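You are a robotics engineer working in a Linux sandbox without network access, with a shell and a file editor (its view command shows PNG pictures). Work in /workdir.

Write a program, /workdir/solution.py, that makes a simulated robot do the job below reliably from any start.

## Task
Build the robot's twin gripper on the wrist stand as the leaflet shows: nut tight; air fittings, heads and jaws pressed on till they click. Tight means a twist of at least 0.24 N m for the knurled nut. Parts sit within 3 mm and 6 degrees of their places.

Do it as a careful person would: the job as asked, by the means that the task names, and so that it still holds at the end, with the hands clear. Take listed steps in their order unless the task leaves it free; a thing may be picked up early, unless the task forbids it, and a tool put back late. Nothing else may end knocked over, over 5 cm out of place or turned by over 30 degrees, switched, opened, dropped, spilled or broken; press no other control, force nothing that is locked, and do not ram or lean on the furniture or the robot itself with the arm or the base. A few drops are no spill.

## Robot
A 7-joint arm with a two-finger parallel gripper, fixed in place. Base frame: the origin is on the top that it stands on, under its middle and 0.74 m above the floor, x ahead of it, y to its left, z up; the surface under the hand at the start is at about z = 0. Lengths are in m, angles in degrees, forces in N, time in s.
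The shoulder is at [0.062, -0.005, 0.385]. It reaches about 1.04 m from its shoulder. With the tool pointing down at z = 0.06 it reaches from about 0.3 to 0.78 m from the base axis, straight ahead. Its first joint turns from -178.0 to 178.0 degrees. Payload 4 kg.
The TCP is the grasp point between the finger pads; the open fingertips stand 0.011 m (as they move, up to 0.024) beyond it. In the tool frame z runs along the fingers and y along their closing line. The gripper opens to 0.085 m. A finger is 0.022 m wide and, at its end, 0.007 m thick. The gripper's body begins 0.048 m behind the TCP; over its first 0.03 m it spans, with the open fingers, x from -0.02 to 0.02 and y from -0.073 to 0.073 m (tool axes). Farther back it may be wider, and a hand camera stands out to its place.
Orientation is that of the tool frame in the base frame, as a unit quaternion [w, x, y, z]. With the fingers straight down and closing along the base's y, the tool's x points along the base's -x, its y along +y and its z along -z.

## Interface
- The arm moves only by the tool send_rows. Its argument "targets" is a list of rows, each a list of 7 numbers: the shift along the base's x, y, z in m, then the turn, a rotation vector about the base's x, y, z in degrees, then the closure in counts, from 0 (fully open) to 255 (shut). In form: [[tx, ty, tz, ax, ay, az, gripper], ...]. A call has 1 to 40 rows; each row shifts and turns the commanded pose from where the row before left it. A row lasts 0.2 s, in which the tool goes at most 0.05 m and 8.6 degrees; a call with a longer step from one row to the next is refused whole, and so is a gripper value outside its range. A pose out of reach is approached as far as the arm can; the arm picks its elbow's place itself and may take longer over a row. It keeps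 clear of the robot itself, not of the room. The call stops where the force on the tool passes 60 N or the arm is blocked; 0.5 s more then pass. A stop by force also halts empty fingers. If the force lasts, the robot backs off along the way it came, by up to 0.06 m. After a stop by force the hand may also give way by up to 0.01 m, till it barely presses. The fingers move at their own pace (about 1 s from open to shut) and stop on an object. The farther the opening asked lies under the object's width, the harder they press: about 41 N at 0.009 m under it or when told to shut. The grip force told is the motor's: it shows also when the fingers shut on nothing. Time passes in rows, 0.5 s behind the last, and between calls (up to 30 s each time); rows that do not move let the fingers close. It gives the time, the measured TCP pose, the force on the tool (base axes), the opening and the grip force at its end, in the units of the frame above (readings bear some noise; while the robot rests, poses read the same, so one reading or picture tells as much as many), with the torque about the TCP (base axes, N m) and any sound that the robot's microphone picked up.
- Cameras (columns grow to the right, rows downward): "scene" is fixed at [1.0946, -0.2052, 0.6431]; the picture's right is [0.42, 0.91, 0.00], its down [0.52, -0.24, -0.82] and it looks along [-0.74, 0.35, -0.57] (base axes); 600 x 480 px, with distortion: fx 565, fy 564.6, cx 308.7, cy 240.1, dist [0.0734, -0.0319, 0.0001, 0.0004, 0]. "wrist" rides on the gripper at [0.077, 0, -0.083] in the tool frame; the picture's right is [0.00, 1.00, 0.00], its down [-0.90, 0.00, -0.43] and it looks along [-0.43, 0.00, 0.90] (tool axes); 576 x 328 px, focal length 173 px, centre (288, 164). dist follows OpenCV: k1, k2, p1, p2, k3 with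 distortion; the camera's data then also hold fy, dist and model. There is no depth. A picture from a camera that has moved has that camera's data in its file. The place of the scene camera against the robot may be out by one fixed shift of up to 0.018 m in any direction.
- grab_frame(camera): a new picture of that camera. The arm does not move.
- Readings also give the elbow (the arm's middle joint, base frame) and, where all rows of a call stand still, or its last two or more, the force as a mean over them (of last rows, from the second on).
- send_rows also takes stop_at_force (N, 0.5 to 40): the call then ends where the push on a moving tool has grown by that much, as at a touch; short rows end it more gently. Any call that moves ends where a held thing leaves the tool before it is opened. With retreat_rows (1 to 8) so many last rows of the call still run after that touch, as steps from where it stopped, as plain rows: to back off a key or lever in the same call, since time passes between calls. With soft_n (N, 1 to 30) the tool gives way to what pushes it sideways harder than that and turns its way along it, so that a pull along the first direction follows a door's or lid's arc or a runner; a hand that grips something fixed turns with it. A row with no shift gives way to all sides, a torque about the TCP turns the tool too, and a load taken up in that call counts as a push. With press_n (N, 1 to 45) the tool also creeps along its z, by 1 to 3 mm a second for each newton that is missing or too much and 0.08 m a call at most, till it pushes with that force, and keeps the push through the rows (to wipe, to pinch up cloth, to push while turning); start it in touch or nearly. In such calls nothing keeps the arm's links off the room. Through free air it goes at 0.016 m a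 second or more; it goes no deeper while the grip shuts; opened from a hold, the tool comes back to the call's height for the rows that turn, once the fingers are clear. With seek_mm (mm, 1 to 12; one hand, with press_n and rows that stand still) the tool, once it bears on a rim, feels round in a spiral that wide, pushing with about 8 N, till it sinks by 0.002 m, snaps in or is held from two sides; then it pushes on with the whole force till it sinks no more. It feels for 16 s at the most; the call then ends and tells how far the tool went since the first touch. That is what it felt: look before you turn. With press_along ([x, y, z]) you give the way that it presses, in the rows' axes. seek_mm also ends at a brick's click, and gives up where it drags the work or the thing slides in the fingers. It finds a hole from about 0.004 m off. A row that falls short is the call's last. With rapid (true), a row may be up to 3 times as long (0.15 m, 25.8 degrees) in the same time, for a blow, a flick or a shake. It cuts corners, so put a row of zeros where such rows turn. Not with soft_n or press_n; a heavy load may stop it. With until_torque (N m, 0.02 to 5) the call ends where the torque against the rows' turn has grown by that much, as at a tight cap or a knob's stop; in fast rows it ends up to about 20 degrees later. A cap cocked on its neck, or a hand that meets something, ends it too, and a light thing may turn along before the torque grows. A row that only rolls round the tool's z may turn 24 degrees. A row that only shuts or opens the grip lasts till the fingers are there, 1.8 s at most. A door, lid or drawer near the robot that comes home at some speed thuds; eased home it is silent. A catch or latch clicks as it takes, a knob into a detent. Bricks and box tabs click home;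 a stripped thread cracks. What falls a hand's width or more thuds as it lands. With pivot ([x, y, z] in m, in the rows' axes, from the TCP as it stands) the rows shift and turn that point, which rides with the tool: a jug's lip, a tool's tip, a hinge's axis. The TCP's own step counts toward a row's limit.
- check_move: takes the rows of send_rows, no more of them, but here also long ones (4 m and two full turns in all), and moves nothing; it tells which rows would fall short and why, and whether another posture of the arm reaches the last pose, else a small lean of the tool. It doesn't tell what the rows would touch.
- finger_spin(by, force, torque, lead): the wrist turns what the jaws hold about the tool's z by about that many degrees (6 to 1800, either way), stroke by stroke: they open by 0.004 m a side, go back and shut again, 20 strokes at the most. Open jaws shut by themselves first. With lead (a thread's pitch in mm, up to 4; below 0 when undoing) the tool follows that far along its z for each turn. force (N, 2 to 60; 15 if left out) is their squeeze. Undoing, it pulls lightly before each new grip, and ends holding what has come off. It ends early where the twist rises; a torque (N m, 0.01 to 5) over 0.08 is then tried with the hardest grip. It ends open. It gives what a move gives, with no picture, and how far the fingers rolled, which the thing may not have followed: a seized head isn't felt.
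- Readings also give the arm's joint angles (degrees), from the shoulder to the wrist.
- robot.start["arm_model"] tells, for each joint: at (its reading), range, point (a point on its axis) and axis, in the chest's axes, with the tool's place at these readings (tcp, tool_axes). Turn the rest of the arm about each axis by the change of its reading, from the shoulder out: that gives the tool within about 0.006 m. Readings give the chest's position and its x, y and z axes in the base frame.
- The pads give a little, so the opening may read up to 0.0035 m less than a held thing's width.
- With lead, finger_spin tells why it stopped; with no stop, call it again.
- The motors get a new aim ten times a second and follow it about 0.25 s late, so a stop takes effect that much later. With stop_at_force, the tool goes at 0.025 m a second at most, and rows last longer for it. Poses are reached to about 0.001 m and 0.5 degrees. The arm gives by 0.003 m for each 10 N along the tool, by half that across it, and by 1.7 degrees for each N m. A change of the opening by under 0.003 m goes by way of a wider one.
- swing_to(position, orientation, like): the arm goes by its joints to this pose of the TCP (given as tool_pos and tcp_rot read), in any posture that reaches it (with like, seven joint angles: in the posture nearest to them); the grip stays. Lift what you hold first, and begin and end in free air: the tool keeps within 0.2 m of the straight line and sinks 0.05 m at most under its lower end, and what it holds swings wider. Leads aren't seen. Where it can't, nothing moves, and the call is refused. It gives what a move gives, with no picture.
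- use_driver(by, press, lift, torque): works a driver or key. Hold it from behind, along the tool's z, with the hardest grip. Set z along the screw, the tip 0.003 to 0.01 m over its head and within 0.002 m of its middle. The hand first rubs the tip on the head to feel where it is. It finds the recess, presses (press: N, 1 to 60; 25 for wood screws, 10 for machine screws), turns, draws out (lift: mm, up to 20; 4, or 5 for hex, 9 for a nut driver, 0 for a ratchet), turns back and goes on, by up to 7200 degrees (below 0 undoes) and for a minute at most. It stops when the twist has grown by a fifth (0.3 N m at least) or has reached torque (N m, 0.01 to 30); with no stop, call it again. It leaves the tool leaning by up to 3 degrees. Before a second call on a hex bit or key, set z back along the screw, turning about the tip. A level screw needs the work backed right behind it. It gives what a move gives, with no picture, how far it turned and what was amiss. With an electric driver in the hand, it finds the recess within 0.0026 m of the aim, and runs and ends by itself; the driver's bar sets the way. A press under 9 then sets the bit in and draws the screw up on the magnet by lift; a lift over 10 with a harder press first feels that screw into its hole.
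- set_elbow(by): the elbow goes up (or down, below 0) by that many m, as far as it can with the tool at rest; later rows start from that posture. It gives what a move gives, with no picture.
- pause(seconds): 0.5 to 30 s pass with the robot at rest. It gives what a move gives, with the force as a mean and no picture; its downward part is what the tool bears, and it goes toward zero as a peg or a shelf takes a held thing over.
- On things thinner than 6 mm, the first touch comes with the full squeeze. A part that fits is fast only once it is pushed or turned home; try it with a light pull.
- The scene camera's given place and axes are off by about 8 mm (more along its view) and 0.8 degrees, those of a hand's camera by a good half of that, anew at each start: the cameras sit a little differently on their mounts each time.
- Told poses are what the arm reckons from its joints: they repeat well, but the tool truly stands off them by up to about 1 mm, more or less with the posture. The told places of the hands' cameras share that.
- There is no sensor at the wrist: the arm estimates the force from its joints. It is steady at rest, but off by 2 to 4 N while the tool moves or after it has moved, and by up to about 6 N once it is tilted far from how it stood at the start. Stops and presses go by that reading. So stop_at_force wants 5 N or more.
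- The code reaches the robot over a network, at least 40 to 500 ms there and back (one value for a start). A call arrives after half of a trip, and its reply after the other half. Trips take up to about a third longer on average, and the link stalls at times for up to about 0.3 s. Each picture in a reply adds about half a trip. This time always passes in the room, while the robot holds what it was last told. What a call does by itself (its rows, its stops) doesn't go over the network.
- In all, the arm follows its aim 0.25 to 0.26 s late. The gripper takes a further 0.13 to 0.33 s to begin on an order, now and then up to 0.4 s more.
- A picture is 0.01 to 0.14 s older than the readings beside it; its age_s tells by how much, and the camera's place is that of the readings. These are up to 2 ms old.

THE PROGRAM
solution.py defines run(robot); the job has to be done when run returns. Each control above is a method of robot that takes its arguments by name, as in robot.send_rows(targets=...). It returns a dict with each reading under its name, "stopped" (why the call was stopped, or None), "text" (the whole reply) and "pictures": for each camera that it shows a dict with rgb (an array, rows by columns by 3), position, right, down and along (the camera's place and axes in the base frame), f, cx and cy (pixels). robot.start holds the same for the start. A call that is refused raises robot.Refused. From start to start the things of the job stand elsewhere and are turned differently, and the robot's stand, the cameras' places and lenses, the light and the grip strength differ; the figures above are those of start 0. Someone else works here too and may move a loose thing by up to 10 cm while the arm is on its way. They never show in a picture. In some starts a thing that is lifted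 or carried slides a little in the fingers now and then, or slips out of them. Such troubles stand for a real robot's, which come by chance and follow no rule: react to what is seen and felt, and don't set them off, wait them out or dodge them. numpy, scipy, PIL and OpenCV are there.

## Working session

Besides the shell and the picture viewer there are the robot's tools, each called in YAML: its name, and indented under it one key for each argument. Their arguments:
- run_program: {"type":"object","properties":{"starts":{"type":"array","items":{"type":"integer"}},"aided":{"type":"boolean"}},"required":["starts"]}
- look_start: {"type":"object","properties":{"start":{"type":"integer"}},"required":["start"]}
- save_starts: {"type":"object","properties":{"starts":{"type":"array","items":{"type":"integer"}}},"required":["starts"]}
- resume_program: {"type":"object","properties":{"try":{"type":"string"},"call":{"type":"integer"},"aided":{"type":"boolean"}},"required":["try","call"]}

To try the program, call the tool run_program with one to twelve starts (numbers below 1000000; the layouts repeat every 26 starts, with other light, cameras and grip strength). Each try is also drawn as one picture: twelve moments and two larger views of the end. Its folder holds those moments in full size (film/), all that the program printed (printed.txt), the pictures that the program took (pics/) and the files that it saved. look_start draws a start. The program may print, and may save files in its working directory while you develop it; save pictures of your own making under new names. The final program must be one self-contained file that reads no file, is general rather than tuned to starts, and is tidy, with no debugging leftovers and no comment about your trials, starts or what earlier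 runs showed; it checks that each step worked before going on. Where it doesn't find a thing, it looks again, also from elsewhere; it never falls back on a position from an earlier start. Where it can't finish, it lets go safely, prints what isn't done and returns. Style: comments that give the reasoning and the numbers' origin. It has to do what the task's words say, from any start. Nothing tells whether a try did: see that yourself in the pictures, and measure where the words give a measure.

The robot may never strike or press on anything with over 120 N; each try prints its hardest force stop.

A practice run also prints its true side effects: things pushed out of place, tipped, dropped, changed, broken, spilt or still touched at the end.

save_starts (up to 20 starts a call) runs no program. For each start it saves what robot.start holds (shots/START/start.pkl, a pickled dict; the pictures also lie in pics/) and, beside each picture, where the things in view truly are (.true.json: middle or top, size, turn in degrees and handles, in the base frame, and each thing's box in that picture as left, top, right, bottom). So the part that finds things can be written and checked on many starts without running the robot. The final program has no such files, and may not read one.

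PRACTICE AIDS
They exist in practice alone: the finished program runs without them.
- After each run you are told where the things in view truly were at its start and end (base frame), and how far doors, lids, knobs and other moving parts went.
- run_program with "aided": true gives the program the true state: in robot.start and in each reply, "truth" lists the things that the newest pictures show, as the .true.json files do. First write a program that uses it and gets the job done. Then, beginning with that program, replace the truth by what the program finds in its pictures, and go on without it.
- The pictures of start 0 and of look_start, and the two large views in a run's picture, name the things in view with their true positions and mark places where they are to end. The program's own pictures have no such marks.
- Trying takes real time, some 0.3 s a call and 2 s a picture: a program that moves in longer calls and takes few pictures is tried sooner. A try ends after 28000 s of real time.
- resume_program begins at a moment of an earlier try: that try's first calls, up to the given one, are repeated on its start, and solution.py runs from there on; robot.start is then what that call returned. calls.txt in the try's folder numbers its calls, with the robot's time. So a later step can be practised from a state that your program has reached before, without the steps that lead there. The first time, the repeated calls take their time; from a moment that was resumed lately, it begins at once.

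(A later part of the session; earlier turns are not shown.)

View /workdir/v/sheet1.png

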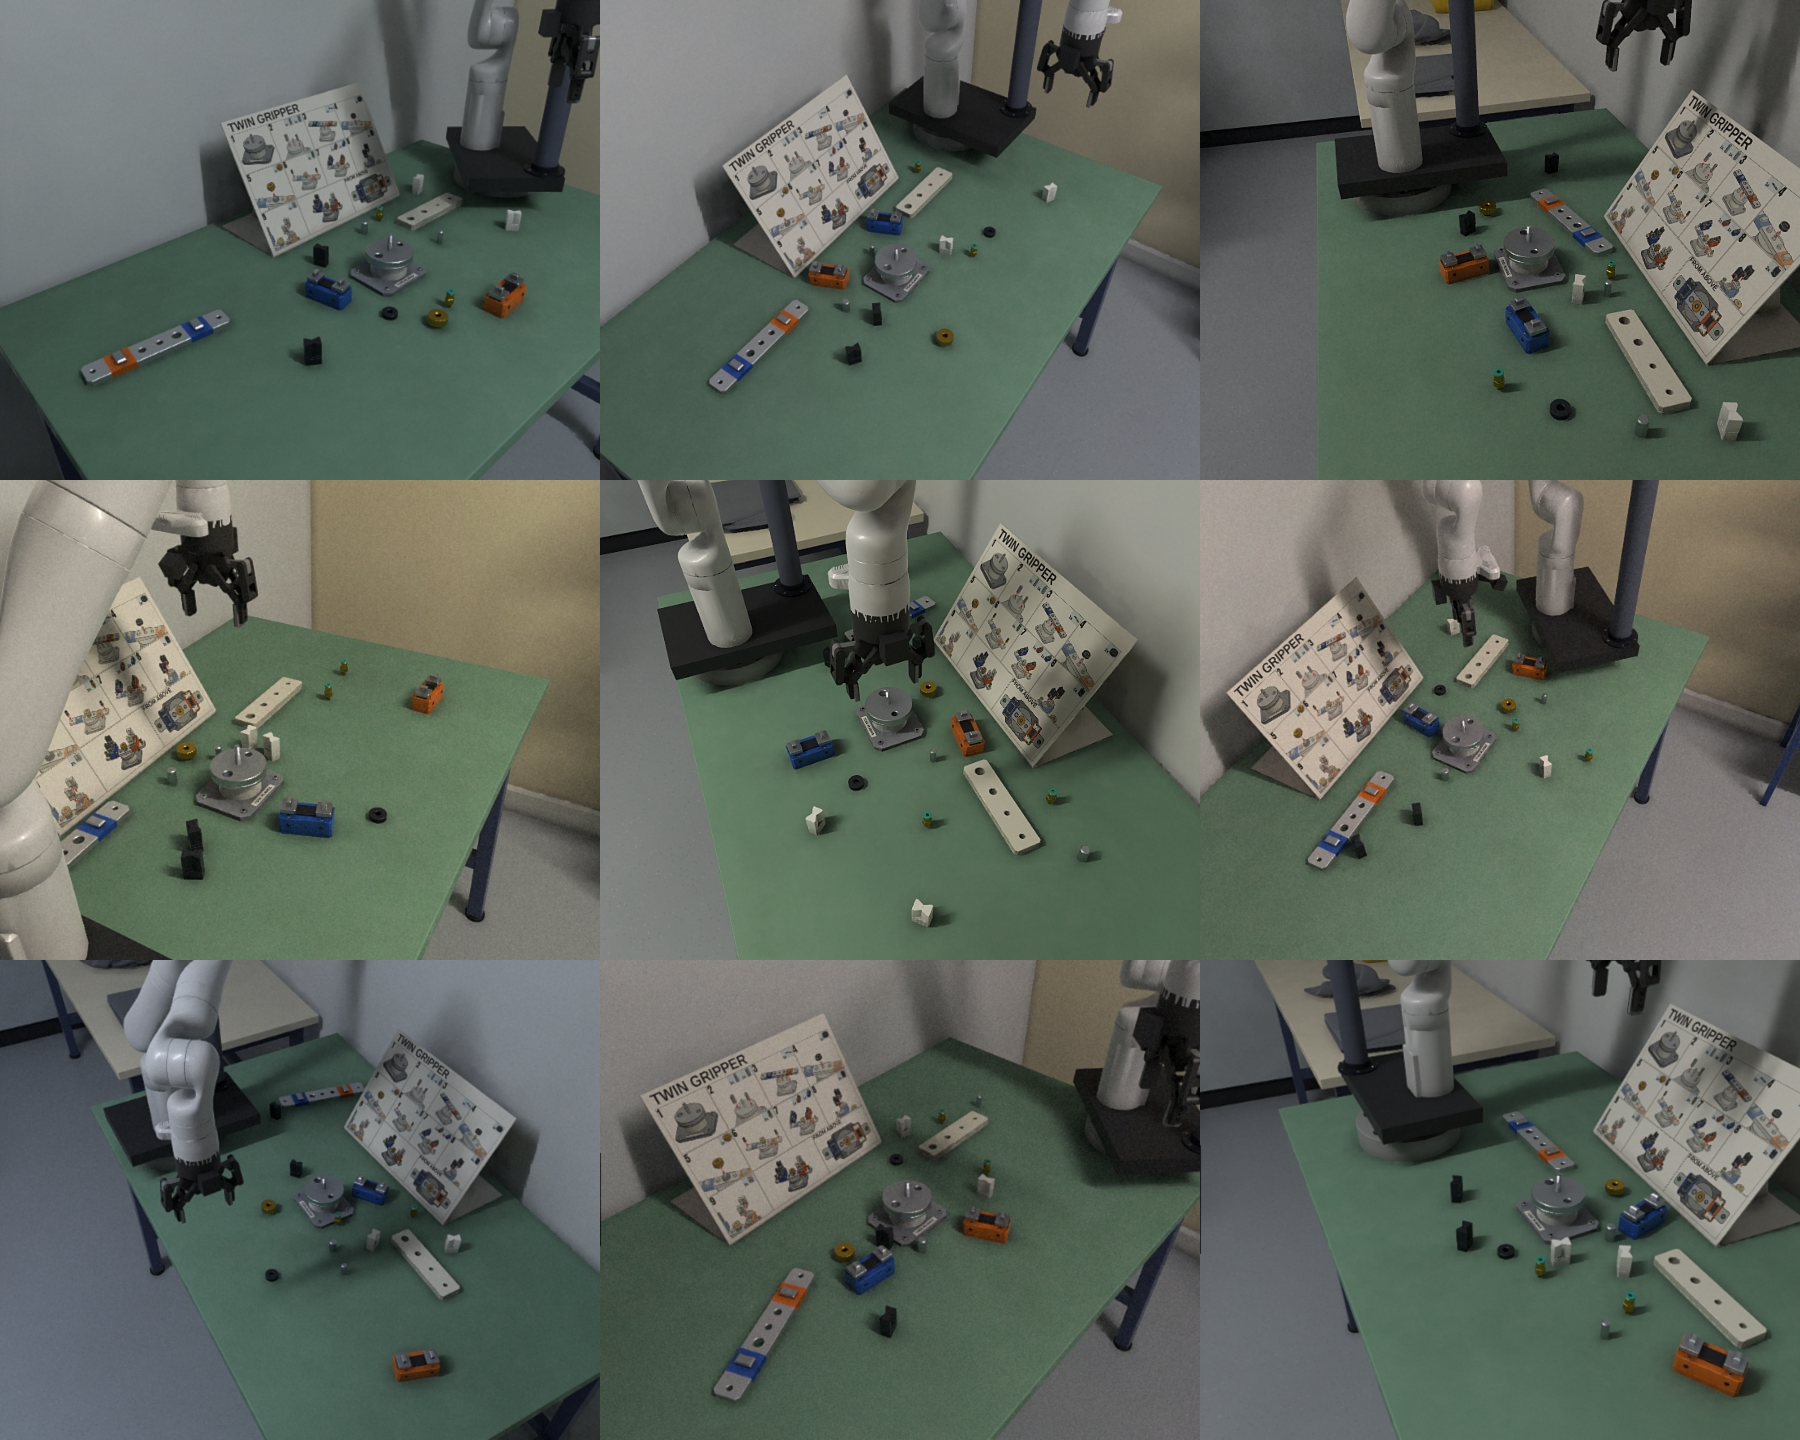

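```bash
cd /workdir; python3 -c "
import json,pickle,numpy as np
for i in (3,7,12):
    for c in ('scene','wrist'):
        for t in json.load(open(f'shots/{i}/pics/000_{c}.true.json'))['things']:
            if t['name'] in ('leaflet','dowel holder') or 'handles' in t: print(i,c,t)
d=pickle.load(open(f'shots/3/start.pkl','rb'));print(d['arm_model'])
"
```

```text
3 scene {'name': 'dowel holder', 'centre': [0.67, -0.05, 0.008], 'size': [0.194, 0.05, 0.016], 'yaw': 0.0, 'tilt': 0, 'foot_top_z': [0.0, 0.016], 'box': [432, 273, 519, 380]}
3 scene {'name': 'leaflet', 'centre': [0.35, 0.152, 0.133], 'size': [0.42, 0.193, 0.265], 'yaw': 3.0, 'tilt': 0, 'foot_top_z': [0.0, 0.265], 'box': [374, -9, 621, 252]}
3 wrist {'name': 'dowel holder', 'centre': [0.67, -0.05, 0.008], 'size': [0.194, 0.05, 0.016], 'yaw': 0.0, 'tilt': 0, 'foot_top_z': [0.0, 0.016], 'box': [276, 132, 296, 198]}
3 wrist {'name': 'leaflet', 'centre': [0.35, 0.152, 0.133], 'size': [0.42, 0.193, 0.265], 'yaw': 3.0, 'tilt': 0, 'foot_top_z': [0.0, 0.265], 'box': [333, 0, 576, 180]}
7 scene {'name': 'leaflet', 'centre': [0.354, 0.552, 0.133], 'size': [0.42, 0.193, 0.265], 'yaw': 1.0, 'tilt': 0, 'foot_top_z': [0.0, 0.265], 'box': [329, 15, 567, 263]}
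7 scene {'name': 'dowel holder', 'centre': [0.62, 0.35, 0.008], 'size': [0.194, 0.05, 0.016], 'yaw': 0.0, 'tilt': 0, 'foot_top_z': [0.0, 0.016], 'box': [404, 270, 496, 359]}
7 wrist {'name': 'leaflet', 'centre': [0.354, 0.552, 0.133], 'size': [0.42, 0.193, 0.265], 'yaw': 1.0, 'tilt': 0, 'foot_top_z': [0.0, 0.265], 'box': [330, 0, 576, 264]}
7 wrist {'name': 'dowel holder', 'centre': [0.62, 0.35, 0.008], 'size': [0.194, 0.05, 0.016], 'yaw': 0.0, 'tilt': 0, 'foot_top_z': [0.0, 0.016], 'box': [279, 158, 299, 219]}
12 scene {'name': 'leaflet', 'centre': [0.484, 0.329, 0.133], 'size': [0.42, 0.193, 0.265], 'yaw': 0.0, 'tilt': 0, 'foot_top_z': [0.0, 0.265], 'box': [34, 96, 215, 357]}
12 scene {'name': 'dowel holder', 'centre': [0.77, 0.15, 0.008], 'size': [0.194, 0.05, 0.016], 'yaw': 0.0, 'tilt': 0, 'foot_top_z': [0.0, 0.016], 'box': [235, 197, 302, 249]}
12 wrist {'name': 'leaflet', 'centre': [0.484, 0.329, 0.133], 'size': [0.42, 0.193, 0.265], 'yaw': 0.0, 'tilt': 0, 'foot_top_z': [0.0, 0.265], 'box': [339, 0, 576, 294]}
12 wrist {'name': 'dowel holder', 'centre': [0.77, 0.15, 0.008], 'size': [0.194, 0.05, 0.016], 'yaw': 0.0, 'tilt': 0, 'foot_top_z': [0.0, 0.016], 'box': [296, 177, 318, 237]}
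{'at': [24.53, 32.23, 50.48, 84.65, -25.25, 75.0, -151.84], 'range': [[-175.0, 175.0], [-126.0, 126.0], [-175.0, 175.0], [2.0, 145.0], [-175.0, 175.0], [-117.0, 117.0], [-175.0, 175.0]], 'point': [[0.06, 0.0, -0.1283], [0.0622, -0.0049, 0.0], [0.167, 0.0359, 0.178], [0.2711, 0.0879, 0.3533], [0.4507, -0.0017, 0.2967], [0.541, -0.0498, 0.2693], [0.5411, -0.0495, 0.1018]], 'axis': [[0.0, 0.0, 1.0], [-0.4151, 0.9098, 0.0], [-0.4852, -0.2214, -0.8459], [0.3294, 0.8498, -0.4114], [-0.8517, 0.4556, 0.2591], [0.4718, 0.8817, 0.0006], [0.0001, -0.0007, 1.0]], 'slides': [False, False, False, False, False, False, False], 'tcp': [0.5411, -0.0494, -0.0402], 'tool_axes': [[-1.0, -0.0001, 0.0001], [-0.0001, 1.0, 0.0007], [-0.0001, 0.0007, -1.0]]}
```

save_starts:
  starts: [20,21,22,23,24,25,26,27,28,29,30,31,32,33,34,35,36,37,38,39]

```text
shots/20: start.pkl, pics/000_scene.true.json, pics/000_wrist.true.json
shots/21: start.pkl, pics/000_scene.true.json, pics/000_wrist.true.json
shots/22: start.pkl, pics/000_scene.true.json, pics/000_wrist.true.json
shots/23: start.pkl, pics/000_scene.true.json, pics/000_wrist.true.json
shots/24: start.pkl, pics/000_scene.true.json, pics/000_wrist.true.json
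shots/25: start.pkl, pics/000_scene.true.json, pics/000_wrist.true.json
shots/26: start.pkl, pics/000_scene.true.json, pics/000_wrist.true.json
shots/27: start.pkl, pics/000_scene.true.json, pics/000_wrist.true.json
shots/28: start.pkl, pics/000_scene.true.json, pics/000_wrist.true.json
shots/29: start.pkl, pics/000_scene.true.json, pics/000_wrist.true.json
shots/30: start.pkl, pics/000_scene.true.json, pics/000_wrist.true.json
shots/31: start.pkl, pics/000_scene.true.json, pics/000_wrist.true.json
shots/32: start.pkl, pics/000_scene.true.json, pics/000_wrist.true.json
shots/33: start.pkl, pics/000_scene.true.json, pics/000_wrist.true.json
shots/34: start.pkl, pics/000_scene.true.json, pics/000_wrist.true.json
shots/35: start.pkl, pics/000_scene.true.json, pics/000_wrist.true.json
shots/36: start.pkl, pics/000_scene.true.json, pics/000_wrist.true.json
shots/37: start.pkl, pics/000_scene.true.json, pics/000_wrist.true.json
shots/38: start.pkl, pics/000_scene.true.json, pics/000_wrist.true.json
shots/39: start.pkl, pics/000_scene.true.json, pics/000_wrist.true.json
```

```bash
cd /workdir; python3 -c "
import json,pickle,numpy as np
for i in range(20,40):
    d=pickle.load(open(f'shots/{i}/start.pkl','rb'))
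    T={}
    for c in ('scene','wrist'):
        for t in json.load(open(f'shots/{i}/pics/000_{c}.true.json'))['things']:
            T[(t['name'],tuple(t['centre']))]=t
    print('start',i,len(T),d['tool_pos'],d['tcp_rot'],np.round(d['pictures']['scene']['position'],2))
    if i<30: print('   ',' | '.join(f\"{t['name'][:9]} {t['centre'][0]:.2f},{t['centre'][1]:.2f} y{t['yaw']:.0f}\"+(f\" T{t['tilt']}\" if t['tilt'] else '') for t in T.values()))
from PIL import Image
ims=[Image.open(f'shots/{i}/pics/000_scene.png') for i in range(18,27)]
W=Image.new('RGB',(1800,1440))
for j in range(9):
    W.paste(ims[j],(j%3*600,j//3*480))
W.save(f'v/sheet2.png')
"
cat > solution.py <<'EOF'
import numpy as np, pickle
from scipy.spatial.transform import Rotation as Rot
def qR(q): return Rot.from_quat([q[1],q[2],q[3],q[0]]).as_matrix()
def Rq(R):
    q=Rot.from_matrix(R).as_quat(); return [q[3],q[0],q[1],q[2]]
CAMP=np.array([0.077,0,-0.083])
CR=np.array([[0,1,0],[-0.9029,0,-0.43],[-0.43,0,0.9029]]).T
class A:
    def __init__(s,robot):
        s.r=robot; s.upd(robot.start); s.g=0
    def upd(s,d):
        s.p=np.array(d['tool_pos']); s.R=qR(d['tcp_rot']); s.d=d; return d
    def go(s,p,R):
        dp=np.array(p)-s.p; rv=Rot.from_matrix(R@s.R.T).as_rotvec(degrees=True)
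        n=int(max(1,np.ceil(np.linalg.norm(dp)/0.04),np.ceil(np.linalg.norm(rv)/8)))
        d=s.upd(s.r.send_rows(targets=[[*(dp/n),*(rv/n),s.g]]*n))
        return d
    def look(s,c,along,down):
        a=np.array(along,float);a/=np.linalg.norm(a);dn=np.array(down,float);dn-=a*(a@dn);dn/=np.linalg.norm(dn)
        Rc=np.array([np.cross(dn,a),dn,a]).T
        R=Rc@CR.T
        return np.array(c)-R@CAMP,R
def run(robot):
    a=A(robot)
    print([k for k in dir(robot) if not k.startswith('__')])
    print(robot.start.get('truth'))
    # leaflet of start 3
    yaw=np.radians(3); ex=np.array([np.cos(yaw),np.sin(yaw),0]); ey=np.array([-np.sin(yaw),np.cos(yaw),0])
    c=np.array([0.35,0.152,0.133]); up=ey*0.193+np.array([0,0,0.265]); up/=np.linalg.norm(up)
    n=np.cross(ex,up)
    d=a.go(a.p+[0,0,0.03],a.R); print(d.keys(), d['text'], d['pictures'].keys())
    for (u,v,dist) in [(0,0.0,0.22),(-0.1,0.09,0.14),(0,0.09,0.14),(0.1,0.09,0.14),(0.1,0.02,0.14),(0,0.02,0.14),(-0.1,0.02,0.14),(-0.1,-0.03,0.15),(0.0,-0.03,0.15),(0.1,-0.03,0.15)]:
        cam=c+ex*u+up*v+n*dist
        al=-n-up*0.3
        p,R=a.look(cam,al,up)
        print('want',p)
        if u==0 and v==0:
            d=a.upd(robot.swing_to(position=list(p+[0,-0.03,0.08]),orientation=Rq(R))); print(d['text'])
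        d=a.go(p,R); print(d['tool_pos'],d['stopped'])
        f=robot.grab_frame(camera='wrist'); print(f.keys(), f['text'])
EOF
```

```text
start 20 15 [0.4901, -0.0255, 0.3247] [0.0, 0.0, 1.0, -0.001] [0.64 1.28 0.98]
    thick dow 0.56,-0.12 y115 | thin dowe 0.51,0.14 y-121 | carrier b 0.77,0.53 y-102 | thick was 0.40,0.17 y24 | knurled n 0.61,0.34 y143 | air fitti 0.46,0.33 y-3 | air fitti 0.65,0.21 y28 | blue grip 0.58,0.40 y-52 | black vee 0.65,0.38 y145 | black vee 0.74,0.31 y53 | orange gr 0.20,0.15 y129 | white vee 0.47,0.12 y117 | white vee 0.37,0.30 y170 | dowel hol 0.41,-0.01 y-135 | leaflet 0.74,0.06 y-130
start 21 14 [0.5394, 0.2582, 0.3115] [0.0, 0.0, 1.0, 0.0] [ 0.34 -0.89  1.2 ]
    thick dow 0.26,0.14 y79 | thin dowe 0.52,-0.10 y99 | carrier b 0.18,0.34 y110 | thick was 0.46,-0.18 y-69 | knurled n 0.28,0.06 y176 | air fitti 0.72,-0.10 y24 | air fitti 0.79,-0.11 y-147 | blue grip 0.23,-0.10 y-22 | black vee 0.30,-0.05 y-24 | black vee 0.34,0.13 y123 | orange gr 0.75,-0.27 y114 | white vee 0.60,-0.27 y105 | white vee 0.50,-0.26 y-61 | leaflet 0.61,0.17 y-45
start 22 14 [0.0302, -0.4437, 0.3308] [0.0, 0.0, 1.0, 0.001] [-0.42 -1.21  0.9 ]
    thick dow 0.10,-0.62 y7 | thin dowe -0.03,-0.48 y67 | carrier b 0.23,-0.09 y-81 | thick was 0.05,-0.56 y-122 | knurled n 0.16,-0.47 y-39 | air fitti 0.05,-0.37 y83 | air fitti 0.37,-0.57 y98 | blue grip 0.12,-0.15 y-74 | black vee 0.26,-0.29 y171 | black vee 0.05,-0.24 y3 | orange gr 0.44,-0.68 y132 | white vee 0.14,-0.75 y57 | white vee 0.19,-0.53 y-133 | dowel hol 0.25,-0.62 y-90
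start 23 13 [0.5419, 0.0392, 0.3357] [0.0, 0.0, 1.0, 0.0] [1.52 0.36 1.05]
    thick dow 0.67,0.26 y-87 | thin dowe 0.78,0.55 y-30 | carrier b 0.30,0.26 y35 | thick was 0.55,0.07 y-162 | knurled n 0.63,0.15 y-1 | air fitti 0.74,0.54 y23 | air fitti 0.55,0.28 y-74 | blue grip 0.35,0.08 y-70 | black vee 0.35,0.20 y-62 | black vee 0.40,0.16 y-14 | orange gr 0.60,0.38 y164 | white vee 0.61,0.28 y23 | white vee 0.57,0.63 y-10
start 24 14 [0.2314, 0.3544, 0.3402] [0.0, 0.001, 1.0, 0.0] [ 0.88 -0.3   0.93]
    thick dow 0.65,0.12 y1 | thin dowe 0.74,0.24 y-168 | carrier b 0.17,0.27 y-2 | thick was 0.58,0.20 y0 | knurled n 0.37,0.29 y-176 | air fitti 0.88,0.24 y-69 | air fitti 0.62,0.03 y132 | blue grip 0.40,0.01 y-92 | black vee 0.17,0.09 y43 | black vee 0.29,0.17 y125 | orange gr 0.51,0.05 y78 | white vee 0.57,0.12 y54 | white vee 0.51,0.30 y132 | leaflet 0.51,0.50 y-2
start 25 15 [0.471, 0.1408, 0.298] [0.0, -0.002, 1.0, 0.001] [1.06 0.63 0.9 ]
    thick dow 0.71,0.12 y-1 | thin dowe 0.49,0.42 y-122 | carrier b 0.92,0.19 y-158 | thick was 0.51,0.32 y-39 | knurled n 0.52,0.10 y146 | air fitti 0.20,0.25 y-39 | air fitti 0.45,0.23 y31 | blue grip 0.85,-0.00 y-136 | black vee 0.62,0.10 y-75 | black vee 0.76,0.21 y35 | orange gr 0.36,0.25 y140 | white vee 0.44,0.18 y132 | white vee 0.29,0.33 y-80 | leaflet 0.49,-0.09 y-179 | dowel hol 0.28,0.10 y-180
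start 26 15 [0.4727, 0.2677, 0.3581] [0.0, 0.0, 1.0, 0.0] [ 0.94 -0.36  0.73]
    thick dow 0.71,0.09 y179 | thin dowe 0.70,0.37 y-119 | carrier b 0.13,0.25 y1 | thick was 0.40,0.02 y-21 | knurled n 0.17,0.32 y-33 | air fitti 0.59,0.32 y140 | air fitti 0.75,0.15 y-22 | blue grip 0.31,0.14 y-101 | black vee 0.51,0.33 y-102 | black vee 0.05,0.32 y-125 | orange gr 0.41,0.09 y74 | white vee 0.58,0.06 y15 | white vee 0.60,0.19 y89 | leaflet 0.44,0.48 y2 | dowel hol 0.72,0.30 y0
start 27 13 [0.5292, 0.1315, 0.3285] [0.0, 0.0, 1.0, -0.001] [ 1.26 -0.2   0.64]
    thick dow 0.62,0.36 y-133 | thin dowe 0.89,0.24 y101 | carrier b 0.27,0.36 y-10 | thick was 0.67,0.07 y-19 | knurled n 0.45,0.13 y137 | air fitti 0.89,0.43 y38 | air fitti 0.60,0.25 y-167 | blue grip 0.16,0.22 y-4 | black vee 0.26,0.21 y-88 | black vee 0.34,0.21 y62 | orange gr 0.59,0.16 y-5 | white vee 0.56,0.33 y-168 | white vee 0.68,0.26 y93
start 28 14 [0.4026, 0.1802, 0.3641] [0.0, 0.001, 1.0, -0.001] [ 0.85 -0.3   0.88]
    thick dow 0.72,0.27 y-117 | thin dowe 0.59,0.49 y24 | carrier b -0.04,0.40 y142 | thick was 0.53,0.12 y126 | knurled n 0.20,0.38 y-45 | air fitti 0.50,0.19 y176 | air fitti 0.43,0.20 y-63 | blue grip 0.15,0.13 y39 | black vee 0.20,0.29 y-64 | black vee 0.13,0.31 y-18 | orange gr 0.33,0.08 y19 | white vee 0.39,0.33 y129 | white vee 0.74,0.21 y-108 | dowel hol 0.57,0.35 y0
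start 29 13 [0.2056, -0.4428, 0.322] [0.0, 0.0, 1.0, 0.0] [ 0.81 -0.65  0.92]
    thick dow 0.56,-0.21 y135 | thin dowe 0.75,0.04 y121 | carrier b 0.01,-0.17 y-11 | thick was 0.27,-0.29 y-34 | knurled n 0.53,-0.10 y-82 | air fitti 0.76,-0.11 y-131 | air fitti 0.61,-0.27 y175 | blue grip 0.48,-0.02 y-102 | black vee 0.29,-0.04 y112 | black vee 0.20,-0.23 y131 | orange gr 0.40,-0.30 y-174 | white vee 0.60,-0.17 y-75 | white vee 0.81,-0.15 y8
start 30 13 [0.2967, -0.4549, 0.3132] [0.0, 0.0, 1.0, 0.0] [ 0.62 -0.97  0.81]
start 31 14 [0.2929, 0.3542, 0.3576] [0.0, 0.0, 1.0, 0.0] [ 1.1  -0.01  0.92]
start 32 15 [0.5018, -0.2093, 0.3008] [0.001, -0.001, 1.0, -0.001] [ 0.68 -1.21  0.96]
start 33 15 [0.4533, 0.3003, 0.3879] [0.001, 0.001, 1.0, 0.001] [ 0.98 -0.08  0.83]
start 34 15 [0.4483, 0.2776, 0.3318] [0.001, 0.0, 1.0, 0.001] [ 1.14 -0.01  0.74]
start 35 13 [0.0036, 0.4721, 0.3339] [0.0, 0.0, 1.0, 0.0] [0.5  1.19 0.95]
start 36 15 [0.4594, 0.0231, 0.3872] [0.0, 0.0, 1.0, 0.0] [1.3  0.67 0.65]
start 37 15 [0.5139, 0.2156, 0.3385] [0.0, 0.001, 1.0, 0.0] [ 0.84 -0.22  0.93]
start 38 13 [0.466, -0.2798, 0.3811] [0.0, 0.0, 1.0, 0.0] [ 1.06 -0.54  0.92]
start 39 14 [0.299, 0.3492, 0.3782] [0.0, 0.001, 1.0, 0.0] [1.06 0.   0.85]
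```

View /workdir/v/sheet2.png

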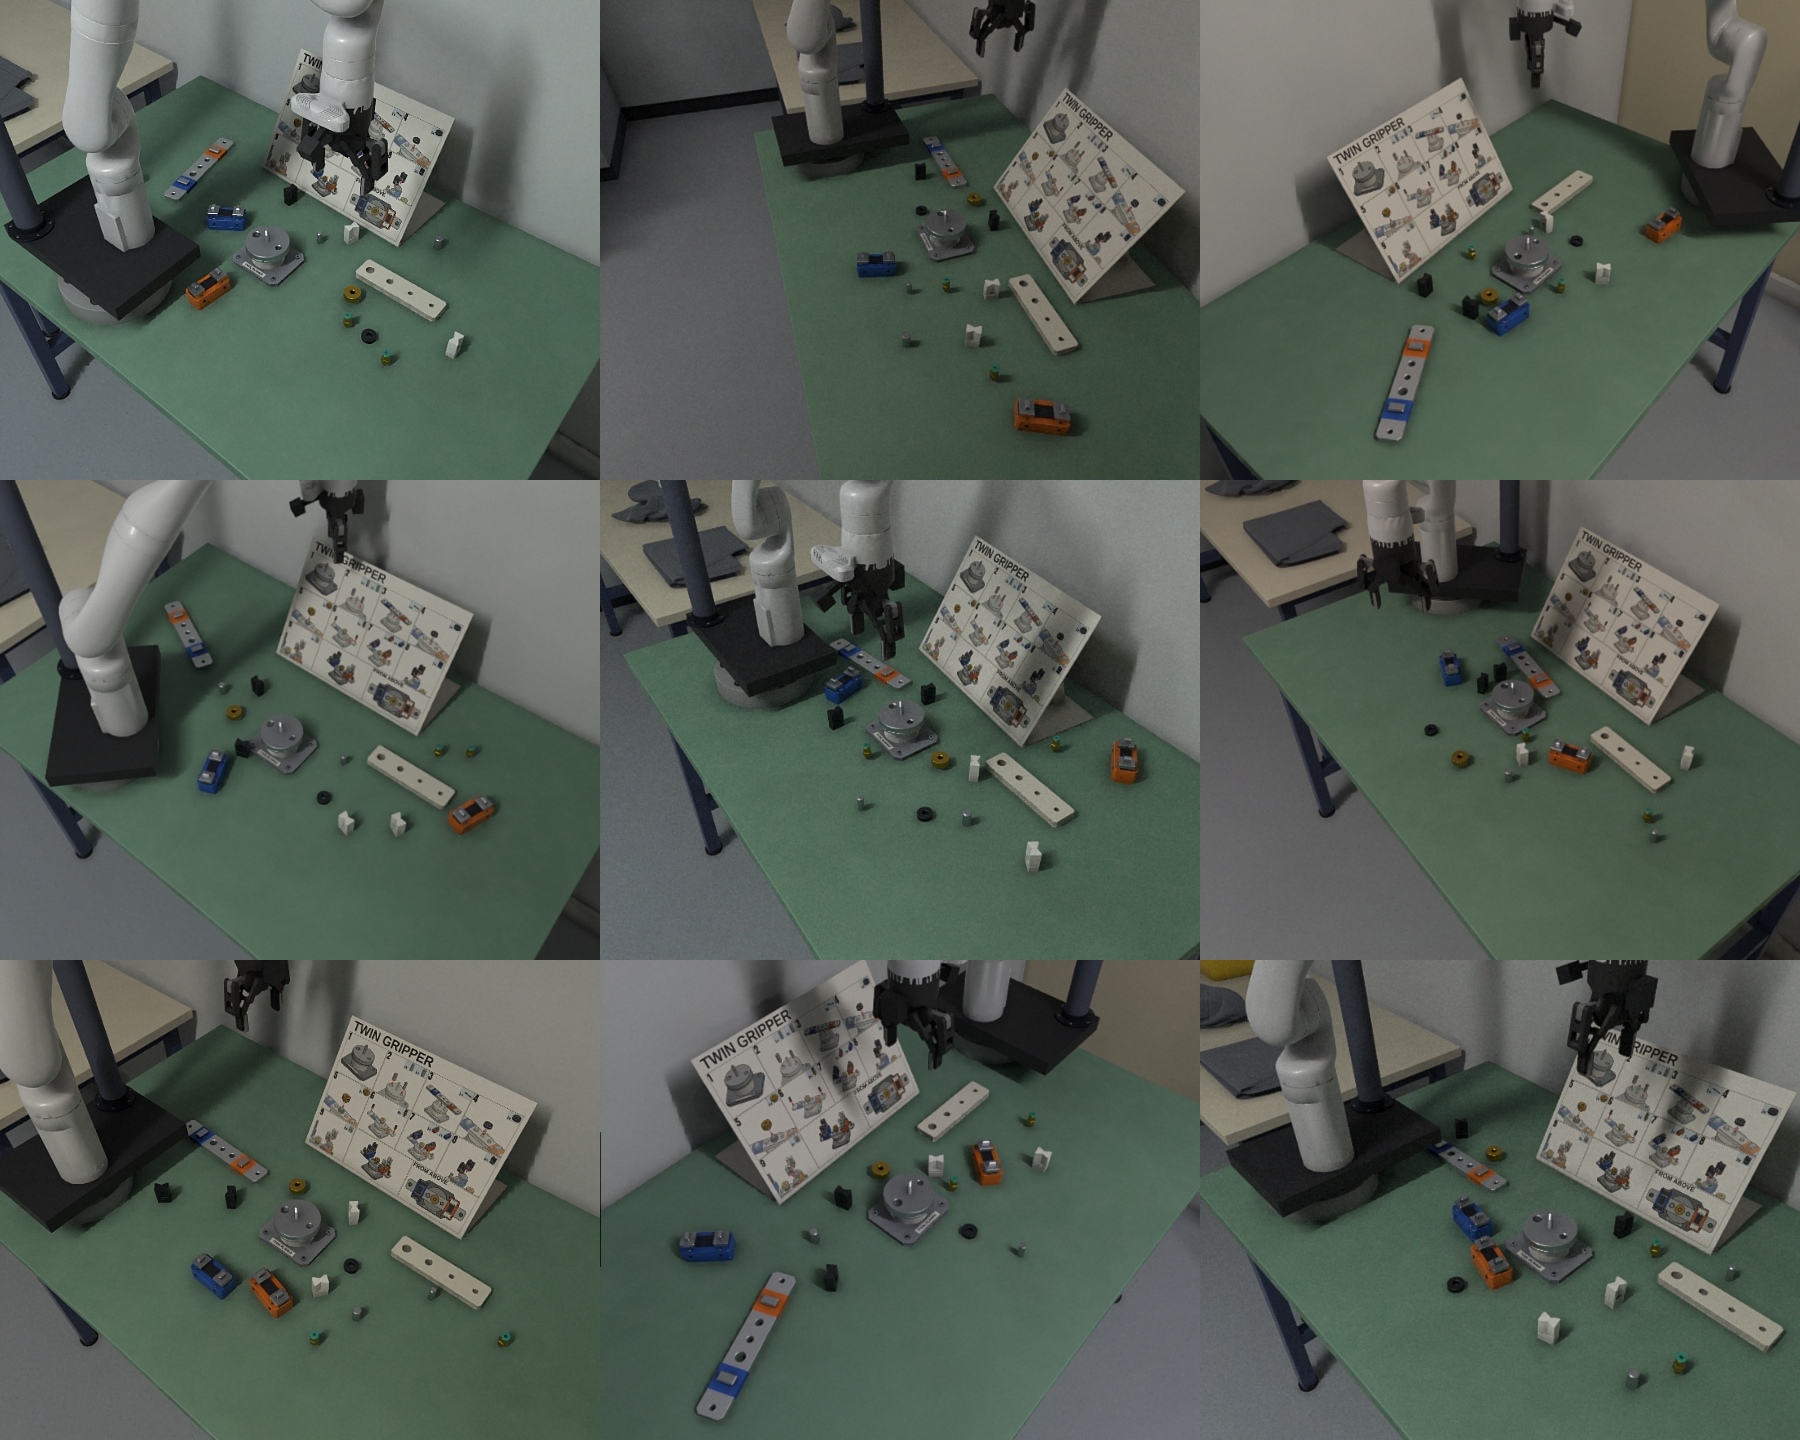

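run_program:
  starts: [3]
  aided: true

```text
start 3: the program ran to its end; ended at 19 s after 22 calls; force stops 0; side effects: none; picture: runs/004_start3/film.png
truly, at the start (base frame, m): thick dowel middle [0.565, -0.211, 0.016], turned 135.0 degrees; thin dowel middle [0.746, 0.037, 0.016], turned 121.0 degrees; carrier bar middle [0.015, -0.165, 0.011], turned -11.0 degrees; thick washer middle [0.271, -0.295, 0.005], turned -34.0 degrees; knurled nut middle [0.526, -0.097, 0.011], turned -82.0 degrees; air fitting middle [0.762, -0.113, 0.019], turned -131.0 degrees; air fitting middle [0.611, -0.27, 0.019], turned 175.0 degrees; blue gripper head middle [0.479, -0.022, 0.028], turned -102.0 degrees; black vee jaw middle [0.29, -0.043, 0.022], turned 112.0 degrees; black vee jaw middle [0.205, -0.231, 0.022], turned 131.0 degrees; orange gripper head middle [0.399, -0.299, 0.028], turned -174.0 degrees; white vee jaw middle [0.6, -0.166, 0.022], turned -75.0 degrees; white vee jaw middle [0.813, -0.152, 0.022], turned 8.0 degrees; dowel holder middle [0.67, -0.05, 0.008], turned 0.0 degrees; leaflet middle [0.35, 0.152, 0.133], turned 3.0 degrees
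truly, at the end (base frame, m): thick dowel middle [0.565, -0.211, 0.016], turned 135.0 degrees; thin dowel middle [0.746, 0.037, 0.016], turned 121.0 degrees; carrier bar middle [0.015, -0.165, 0.011], turned -11.0 degrees; thick washer middle [0.271, -0.295, 0.005], turned -34.0 degrees; knurled nut middle [0.526, -0.097, 0.011], turned -82.0 degrees; air fitting middle [0.762, -0.113, 0.019], turned -131.0 degrees; air fitting middle [0.611, -0.27, 0.019], turned 175.0 degrees; blue gripper head middle [0.479, -0.022, 0.028], turned -102.0 degrees; black vee jaw middle [0.29, -0.043, 0.022], turned 112.0 degrees; black vee jaw middle [0.205, -0.231, 0.022], turned 131.0 degrees; orange gripper head middle [0.399, -0.299, 0.028], turned -174.0 degrees; white vee jaw middle [0.6, -0.166, 0.022], turned -75.0 degrees; white vee jaw middle [0.813, -0.152, 0.022], turned 8.0 degrees; leaflet middle [0.345, 0.178, 0.133], turned 1.0 degrees; dowel holder middle [0.67, -0.05, 0.008], turned 0.0 degrees
'size': [0.42, 0.193, 0.265], 'yaw': 3.0, 'tilt': 0, 'foot_top_z': [0.0, 0.265]}]
dict_keys(['stopped', 'text', 't', 'tool_pos', 'tcp_rot', 'wrist_force', 'wrist_torque', 'width', 'finger_force', 'joint angles', 'elbow', "joints allow a turn about the tool's z of", 'chest position', 'chest axes', 'truth', 'pictures']) t: 1.3
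tool_pos: [0.5407, -0.0494, 0.3748]
tcp_rot: [0.0, 0.0, 1.0, 0.0]
wrist_force: [0.6, -0.5, 0.5]
wrist_torque: [0.0, 0.11, -0.05]
width: 0.0851
finger_force: 0.0
joint angles: [24.6, 30.7, 51.2, 81.0, -23.9, 79.5, -153.1]
elbow: [0.2631, 0.084, 0.7439]
joints allow a turn about the tool's z of: [50.0, -360.0]
chest position: [0.0001, 0.0001, 0.3848]
chest axes: [[1.0, 0.0, 0.0], [0.0, 1.0, 0.0], [0.0, 0.0, 1.0]] dict_keys([])
want [0.35447569 0.06659883 0.19696353]
t: 5.8
tool_pos: [0.3544, 0.0369, 0.2772]
tcp_rot: [-0.069, 0.722, -0.684, -0.075]
wrist_force: [-0.2, 0.0, 0.2]
wrist_torque: [-0.1, -0.14, -0.12]
width: 0.0851
finger_force: 0.1
joint angles: [-25.1, 11.6, -23.1, 123.3, -9.6, 47.7, -78.0]
elbow: [0.132, -0.04, 0.7981]
chest position: [0.0001, 0.0001, 0.3848]
chest axes: [[1.0, 0.0, 0.0], [0.0, 1.0, 0.0], [0.0, 0.0, 1.0]]
[0.3541, 0.0659, 0.1965] None
dict_keys(['stopped', 'text', 'taken', 'truth', 'pictures']) taken
want [0.24845532 0.17885562 0.22261689]
[0.2486, 0.1789, 0.2238] None
dict_keys(['stopped', 'text', 'taken', 'truth', 'pictures']) taken
want [0.34831828 0.18408921 0.22261689]
[0.3492, 0.1841, 0.2216] None
dict_keys(['stopped', 'text', 'taken', 'truth', 'pictures']) taken
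want [0.44818123 0.18932281 0.22261689]
[0.4485, 0.1892, 0.2226] None
dict_keys(['stopped', 'text', 'taken', 'truth', 'pictures']) taken
want [0.450338   0.14816919 0.16603308]
[0.4494, 0.1483, 0.1661] None
dict_keys(['stopped', 'text', 'taken', 'truth', 'pictures']) taken
want [0.35047505 0.14293559 0.16603308]
[0.3501, 0.1431, 0.1661] None
dict_keys(['stopped', 'text', 'taken', 'truth', 'pictures']) taken
want [0.25061209 0.137702   0.16603308]
[0.2659, 0.1384, 0.166] None
dict_keys(['stopped', 'text', 'taken', 'truth', 'pictures']) taken
want [0.25257569 0.10023423 0.13150323]
[0.2661, 0.1385, 0.166] None
dict_keys(['stopped', 'text', 'taken', 'truth', 'pictures']) taken
want [0.35243865 0.10546783 0.13150323]
[0.3531, 0.1048, 0.1304] None
dict_keys(['stopped', 'text', 'taken', 'truth', 'pictures']) taken
want [0.4523016  0.11070142 0.13150323]
[0.4521, 0.1109, 0.1324] None
dict_keys(['stopped', 'text', 'taken', 'truth', 'pictures']) taken
```

```bash
cd /workdir; ls runs/004_start3 runs/004_start3/pics; cat runs/004_start3/calls.txt; head -c 600 runs/004_start3/printed.txt; python3 -c "
from PIL import Image
import glob
fs=sorted(glob.glob('runs/004_start3/pics/*wrist.png'));print(fs)
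ims=[Image.open(f) for f in fs][-10:]
W=Image.new('RGB',(576*3,328*4))
for j,im in enumerate(ims): W.paste(im,(j%3*576,j//3*328))
W.save('v/a.png')
"
```

```text
runs/004_start3:
calls.txt
film
film.png
pics
printed.txt
solution.py

runs/004_start3/pics:
000_scene.json
000_scene.png
000_wrist.json
000_wrist.png
005_wrist.json
005_wrist.png
007_wrist.json
007_wrist.png
009_wrist.json
009_wrist.png
012_wrist.json
012_wrist.png
014_wrist.json
014_wrist.png
016_wrist.json
016_wrist.png
018_wrist.json
018_wrist.png
020_wrist.json
020_wrist.png
023_wrist.json
023_wrist.png
025_wrist.json
025_wrist.png
1 1.3 s send_rows
2 5.8 s swing_to
3 7.1 s send_rows
4 7.1 s grab_frame
5 8.5 s send_rows
6 8.6 s grab_frame
7 9.8 s send_rows
8 9.8 s grab_frame
9 11.1 s send_rows
10 11.2 s grab_frame
11 12.2 s send_rows
12 12.2 s grab_frame
13 13.4 s send_rows
14 13.4 s grab_frame
15 15.0 s send_rows
16 15.0 s grab_frame
17 15.8 s send_rows
18 15.9 s grab_frame
19 17.2 s send_rows
20 17.3 s grab_frame
21 18.4 s send_rows
22 18.5 s grab_frame
['Refused', '_answer', '_n', 'start']
[{'name': 'thick dowel', 'centre': [0.565, -0.211, 0.016], 'size': [0.016, 0.016, 0.032], 'yaw': 135.0, 'tilt': 0, 'foot_top_z': [0.0, 0.032]}, {'name': 'thin dowel', 'centre': [0.746, 0.037, 0.016], 'size': [0.012, 0.012, 0.032], 'yaw': 121.0, 'tilt': 0, 'foot_top_z': [0.0, 0.032]}, {'name': 'carrier bar', 'centre': [0.015, -0.165, 0.011], 'size': [0.254, 0.044, 0.021], 'yaw': -11.0, 'tilt': 0, 'foot_top_z': [0.0, 0.021]}, {'name': 'thick washer', 'centre': [0.271, -0.295, 0.005], 'size': [0.03, 0.03, 0.01], 'yaw': -34.0, 'tilt': 0, 'foot_top_z': [0.0, 0.['runs/004_start3/pics/000_wrist.png', 'runs/004_start3/pics/005_wrist.png', 'runs/004_start3/pics/007_wrist.png', 'runs/004_start3/pics/009_wrist.png', 'runs/004_start3/pics/012_wrist.png',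 'runs/004_start3/pics/014_wrist.png', 'runs/004_start3/pics/016_wrist.png', 'runs/004_start3/pics/018_wrist.png', 'runs/004_start3/pics/020_wrist.png', 'runs/004_start3/pics/023_wrist.png', 'runs/004_start3/pics/025_wrist.png']
```

View /workdir/v/a.png

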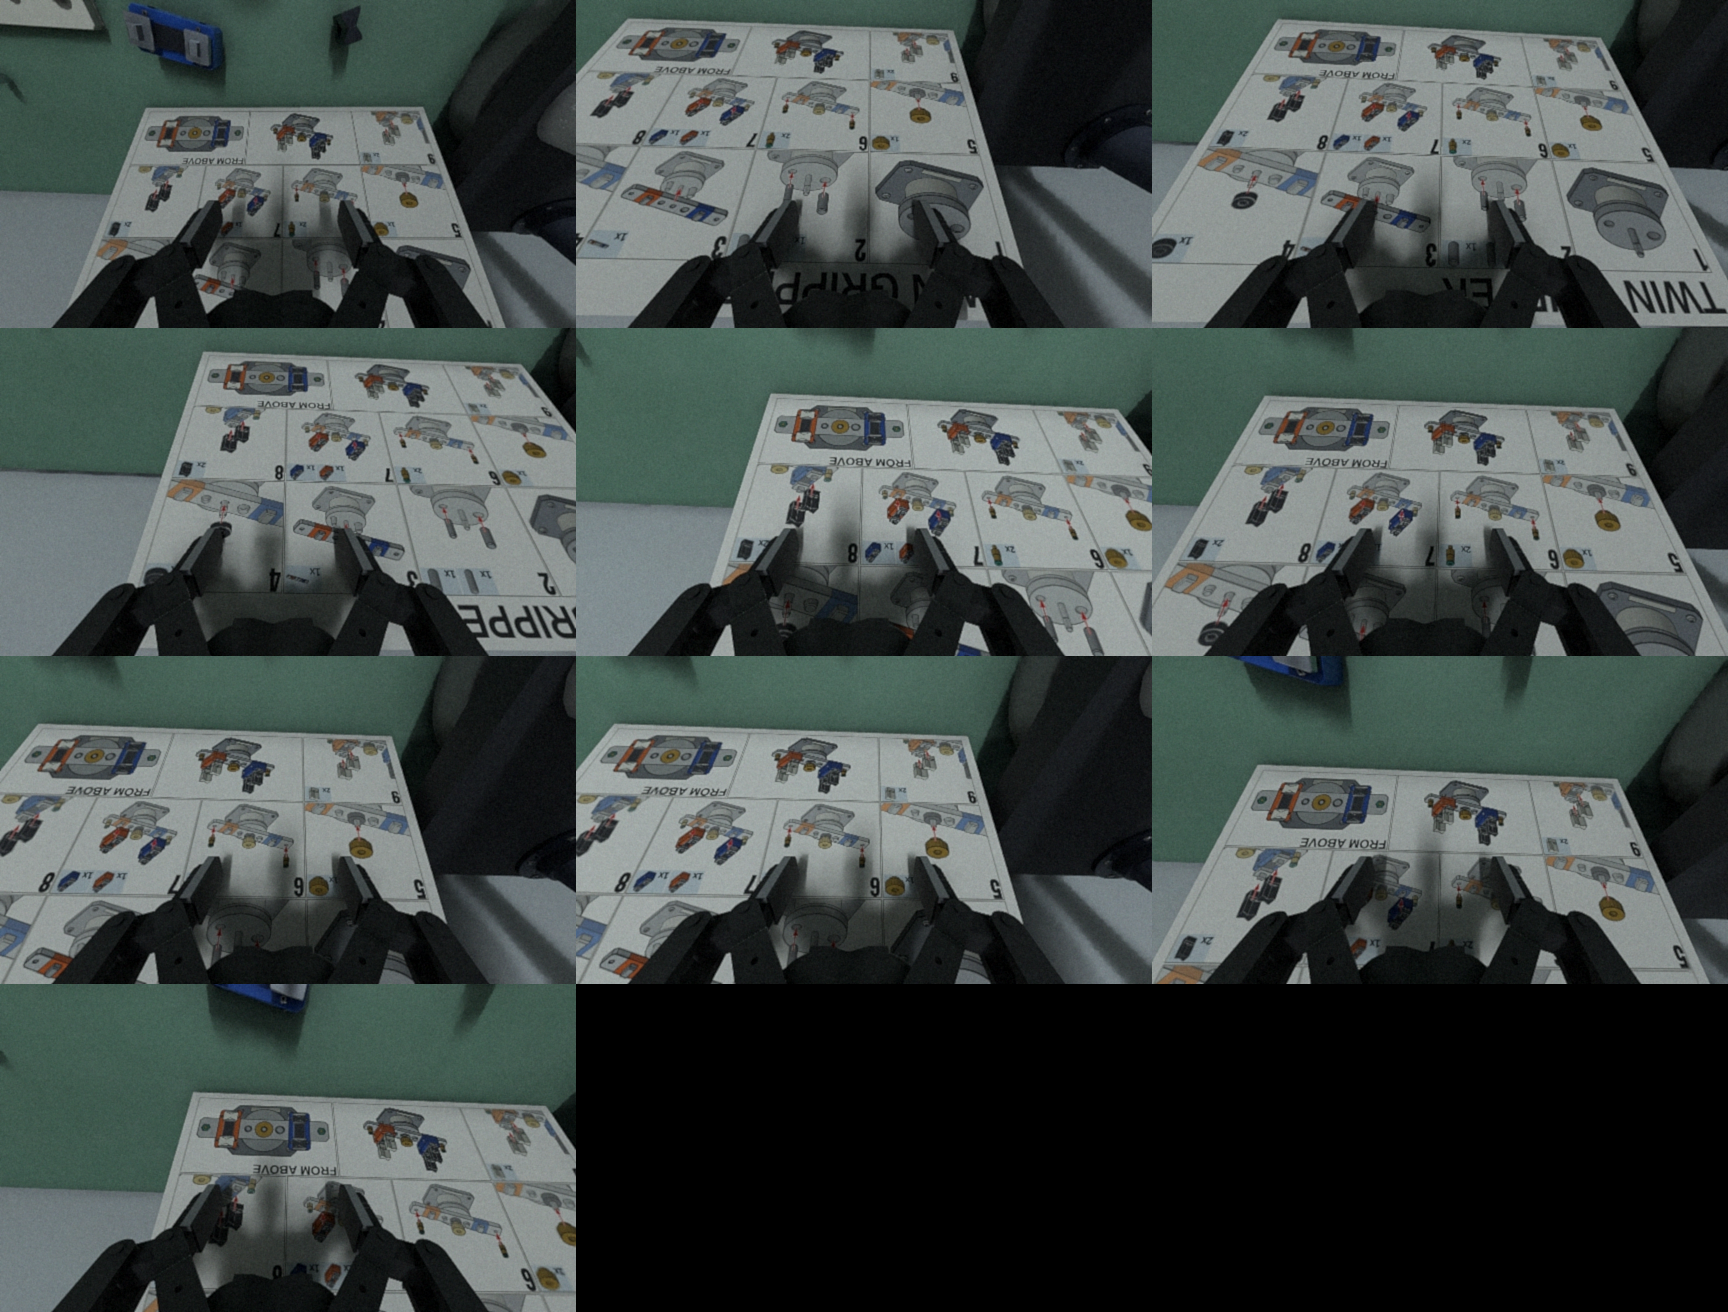

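View /workdir/runs/004_start3/film.png

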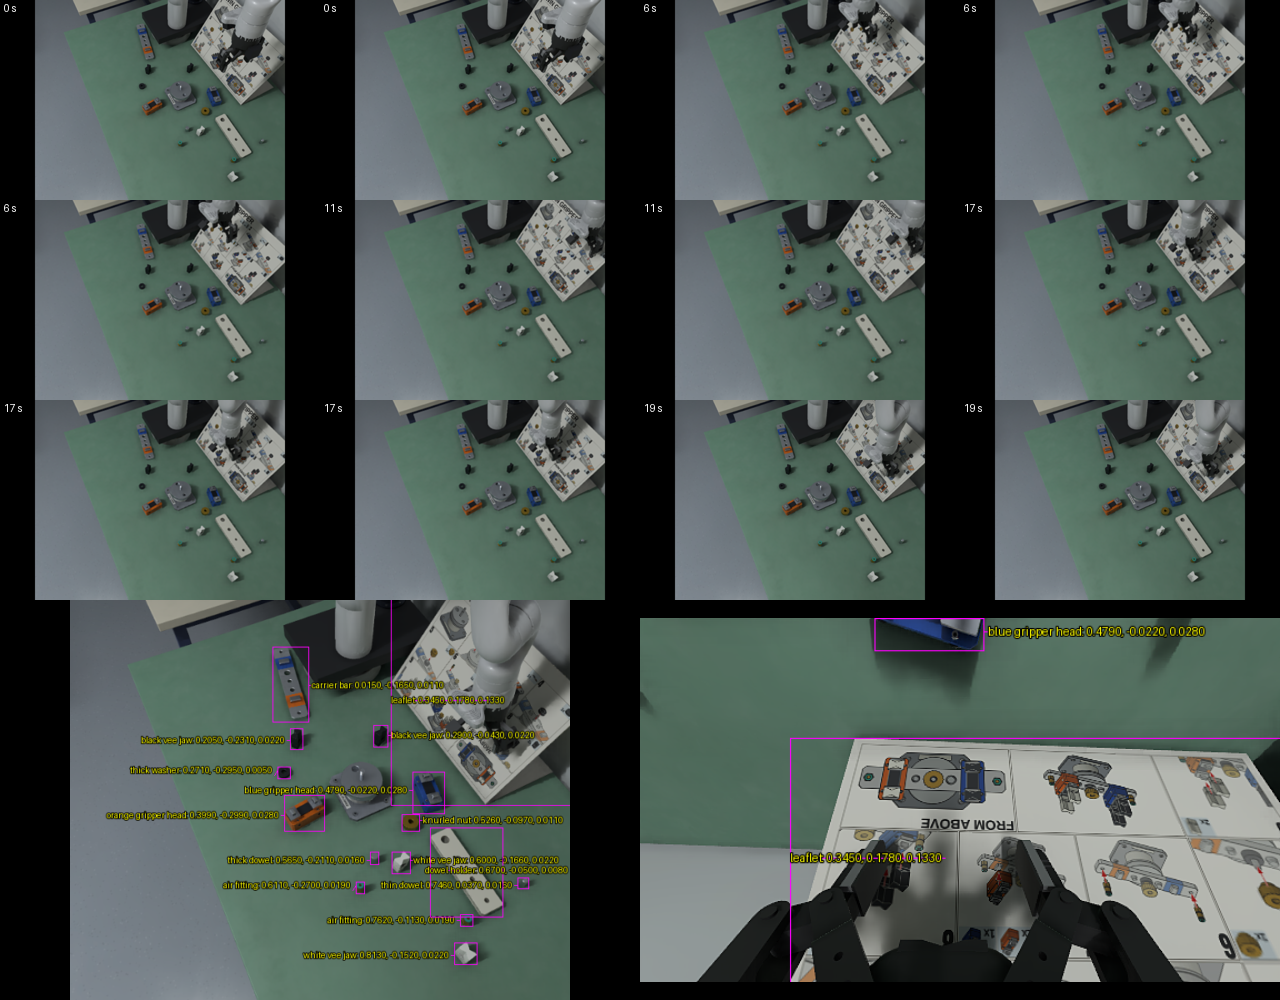

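```bash
cd /workdir; python3 -c "
from PIL import Image, ImageOps
import glob
fs=sorted(glob.glob('runs/004_start3/pics/*wrist.png'))[-10:]
ims=[Image.open(f) for f in fs]
def c(i,b,s=4):
    im=ims[i].crop(b).rotate(180); return ImageOps.autocontrast(im.resize((im.width*s,im.height*s),Image.LANCZOS))
W=Image.new('RGB',(1700,1300))
W.paste(c(8,(70,100,490,260)),(0,0))
W.paste(c(2,(20,70,430,230)),(0,650))
W.save('v/a.png')
"
```

```text
(no output)
```

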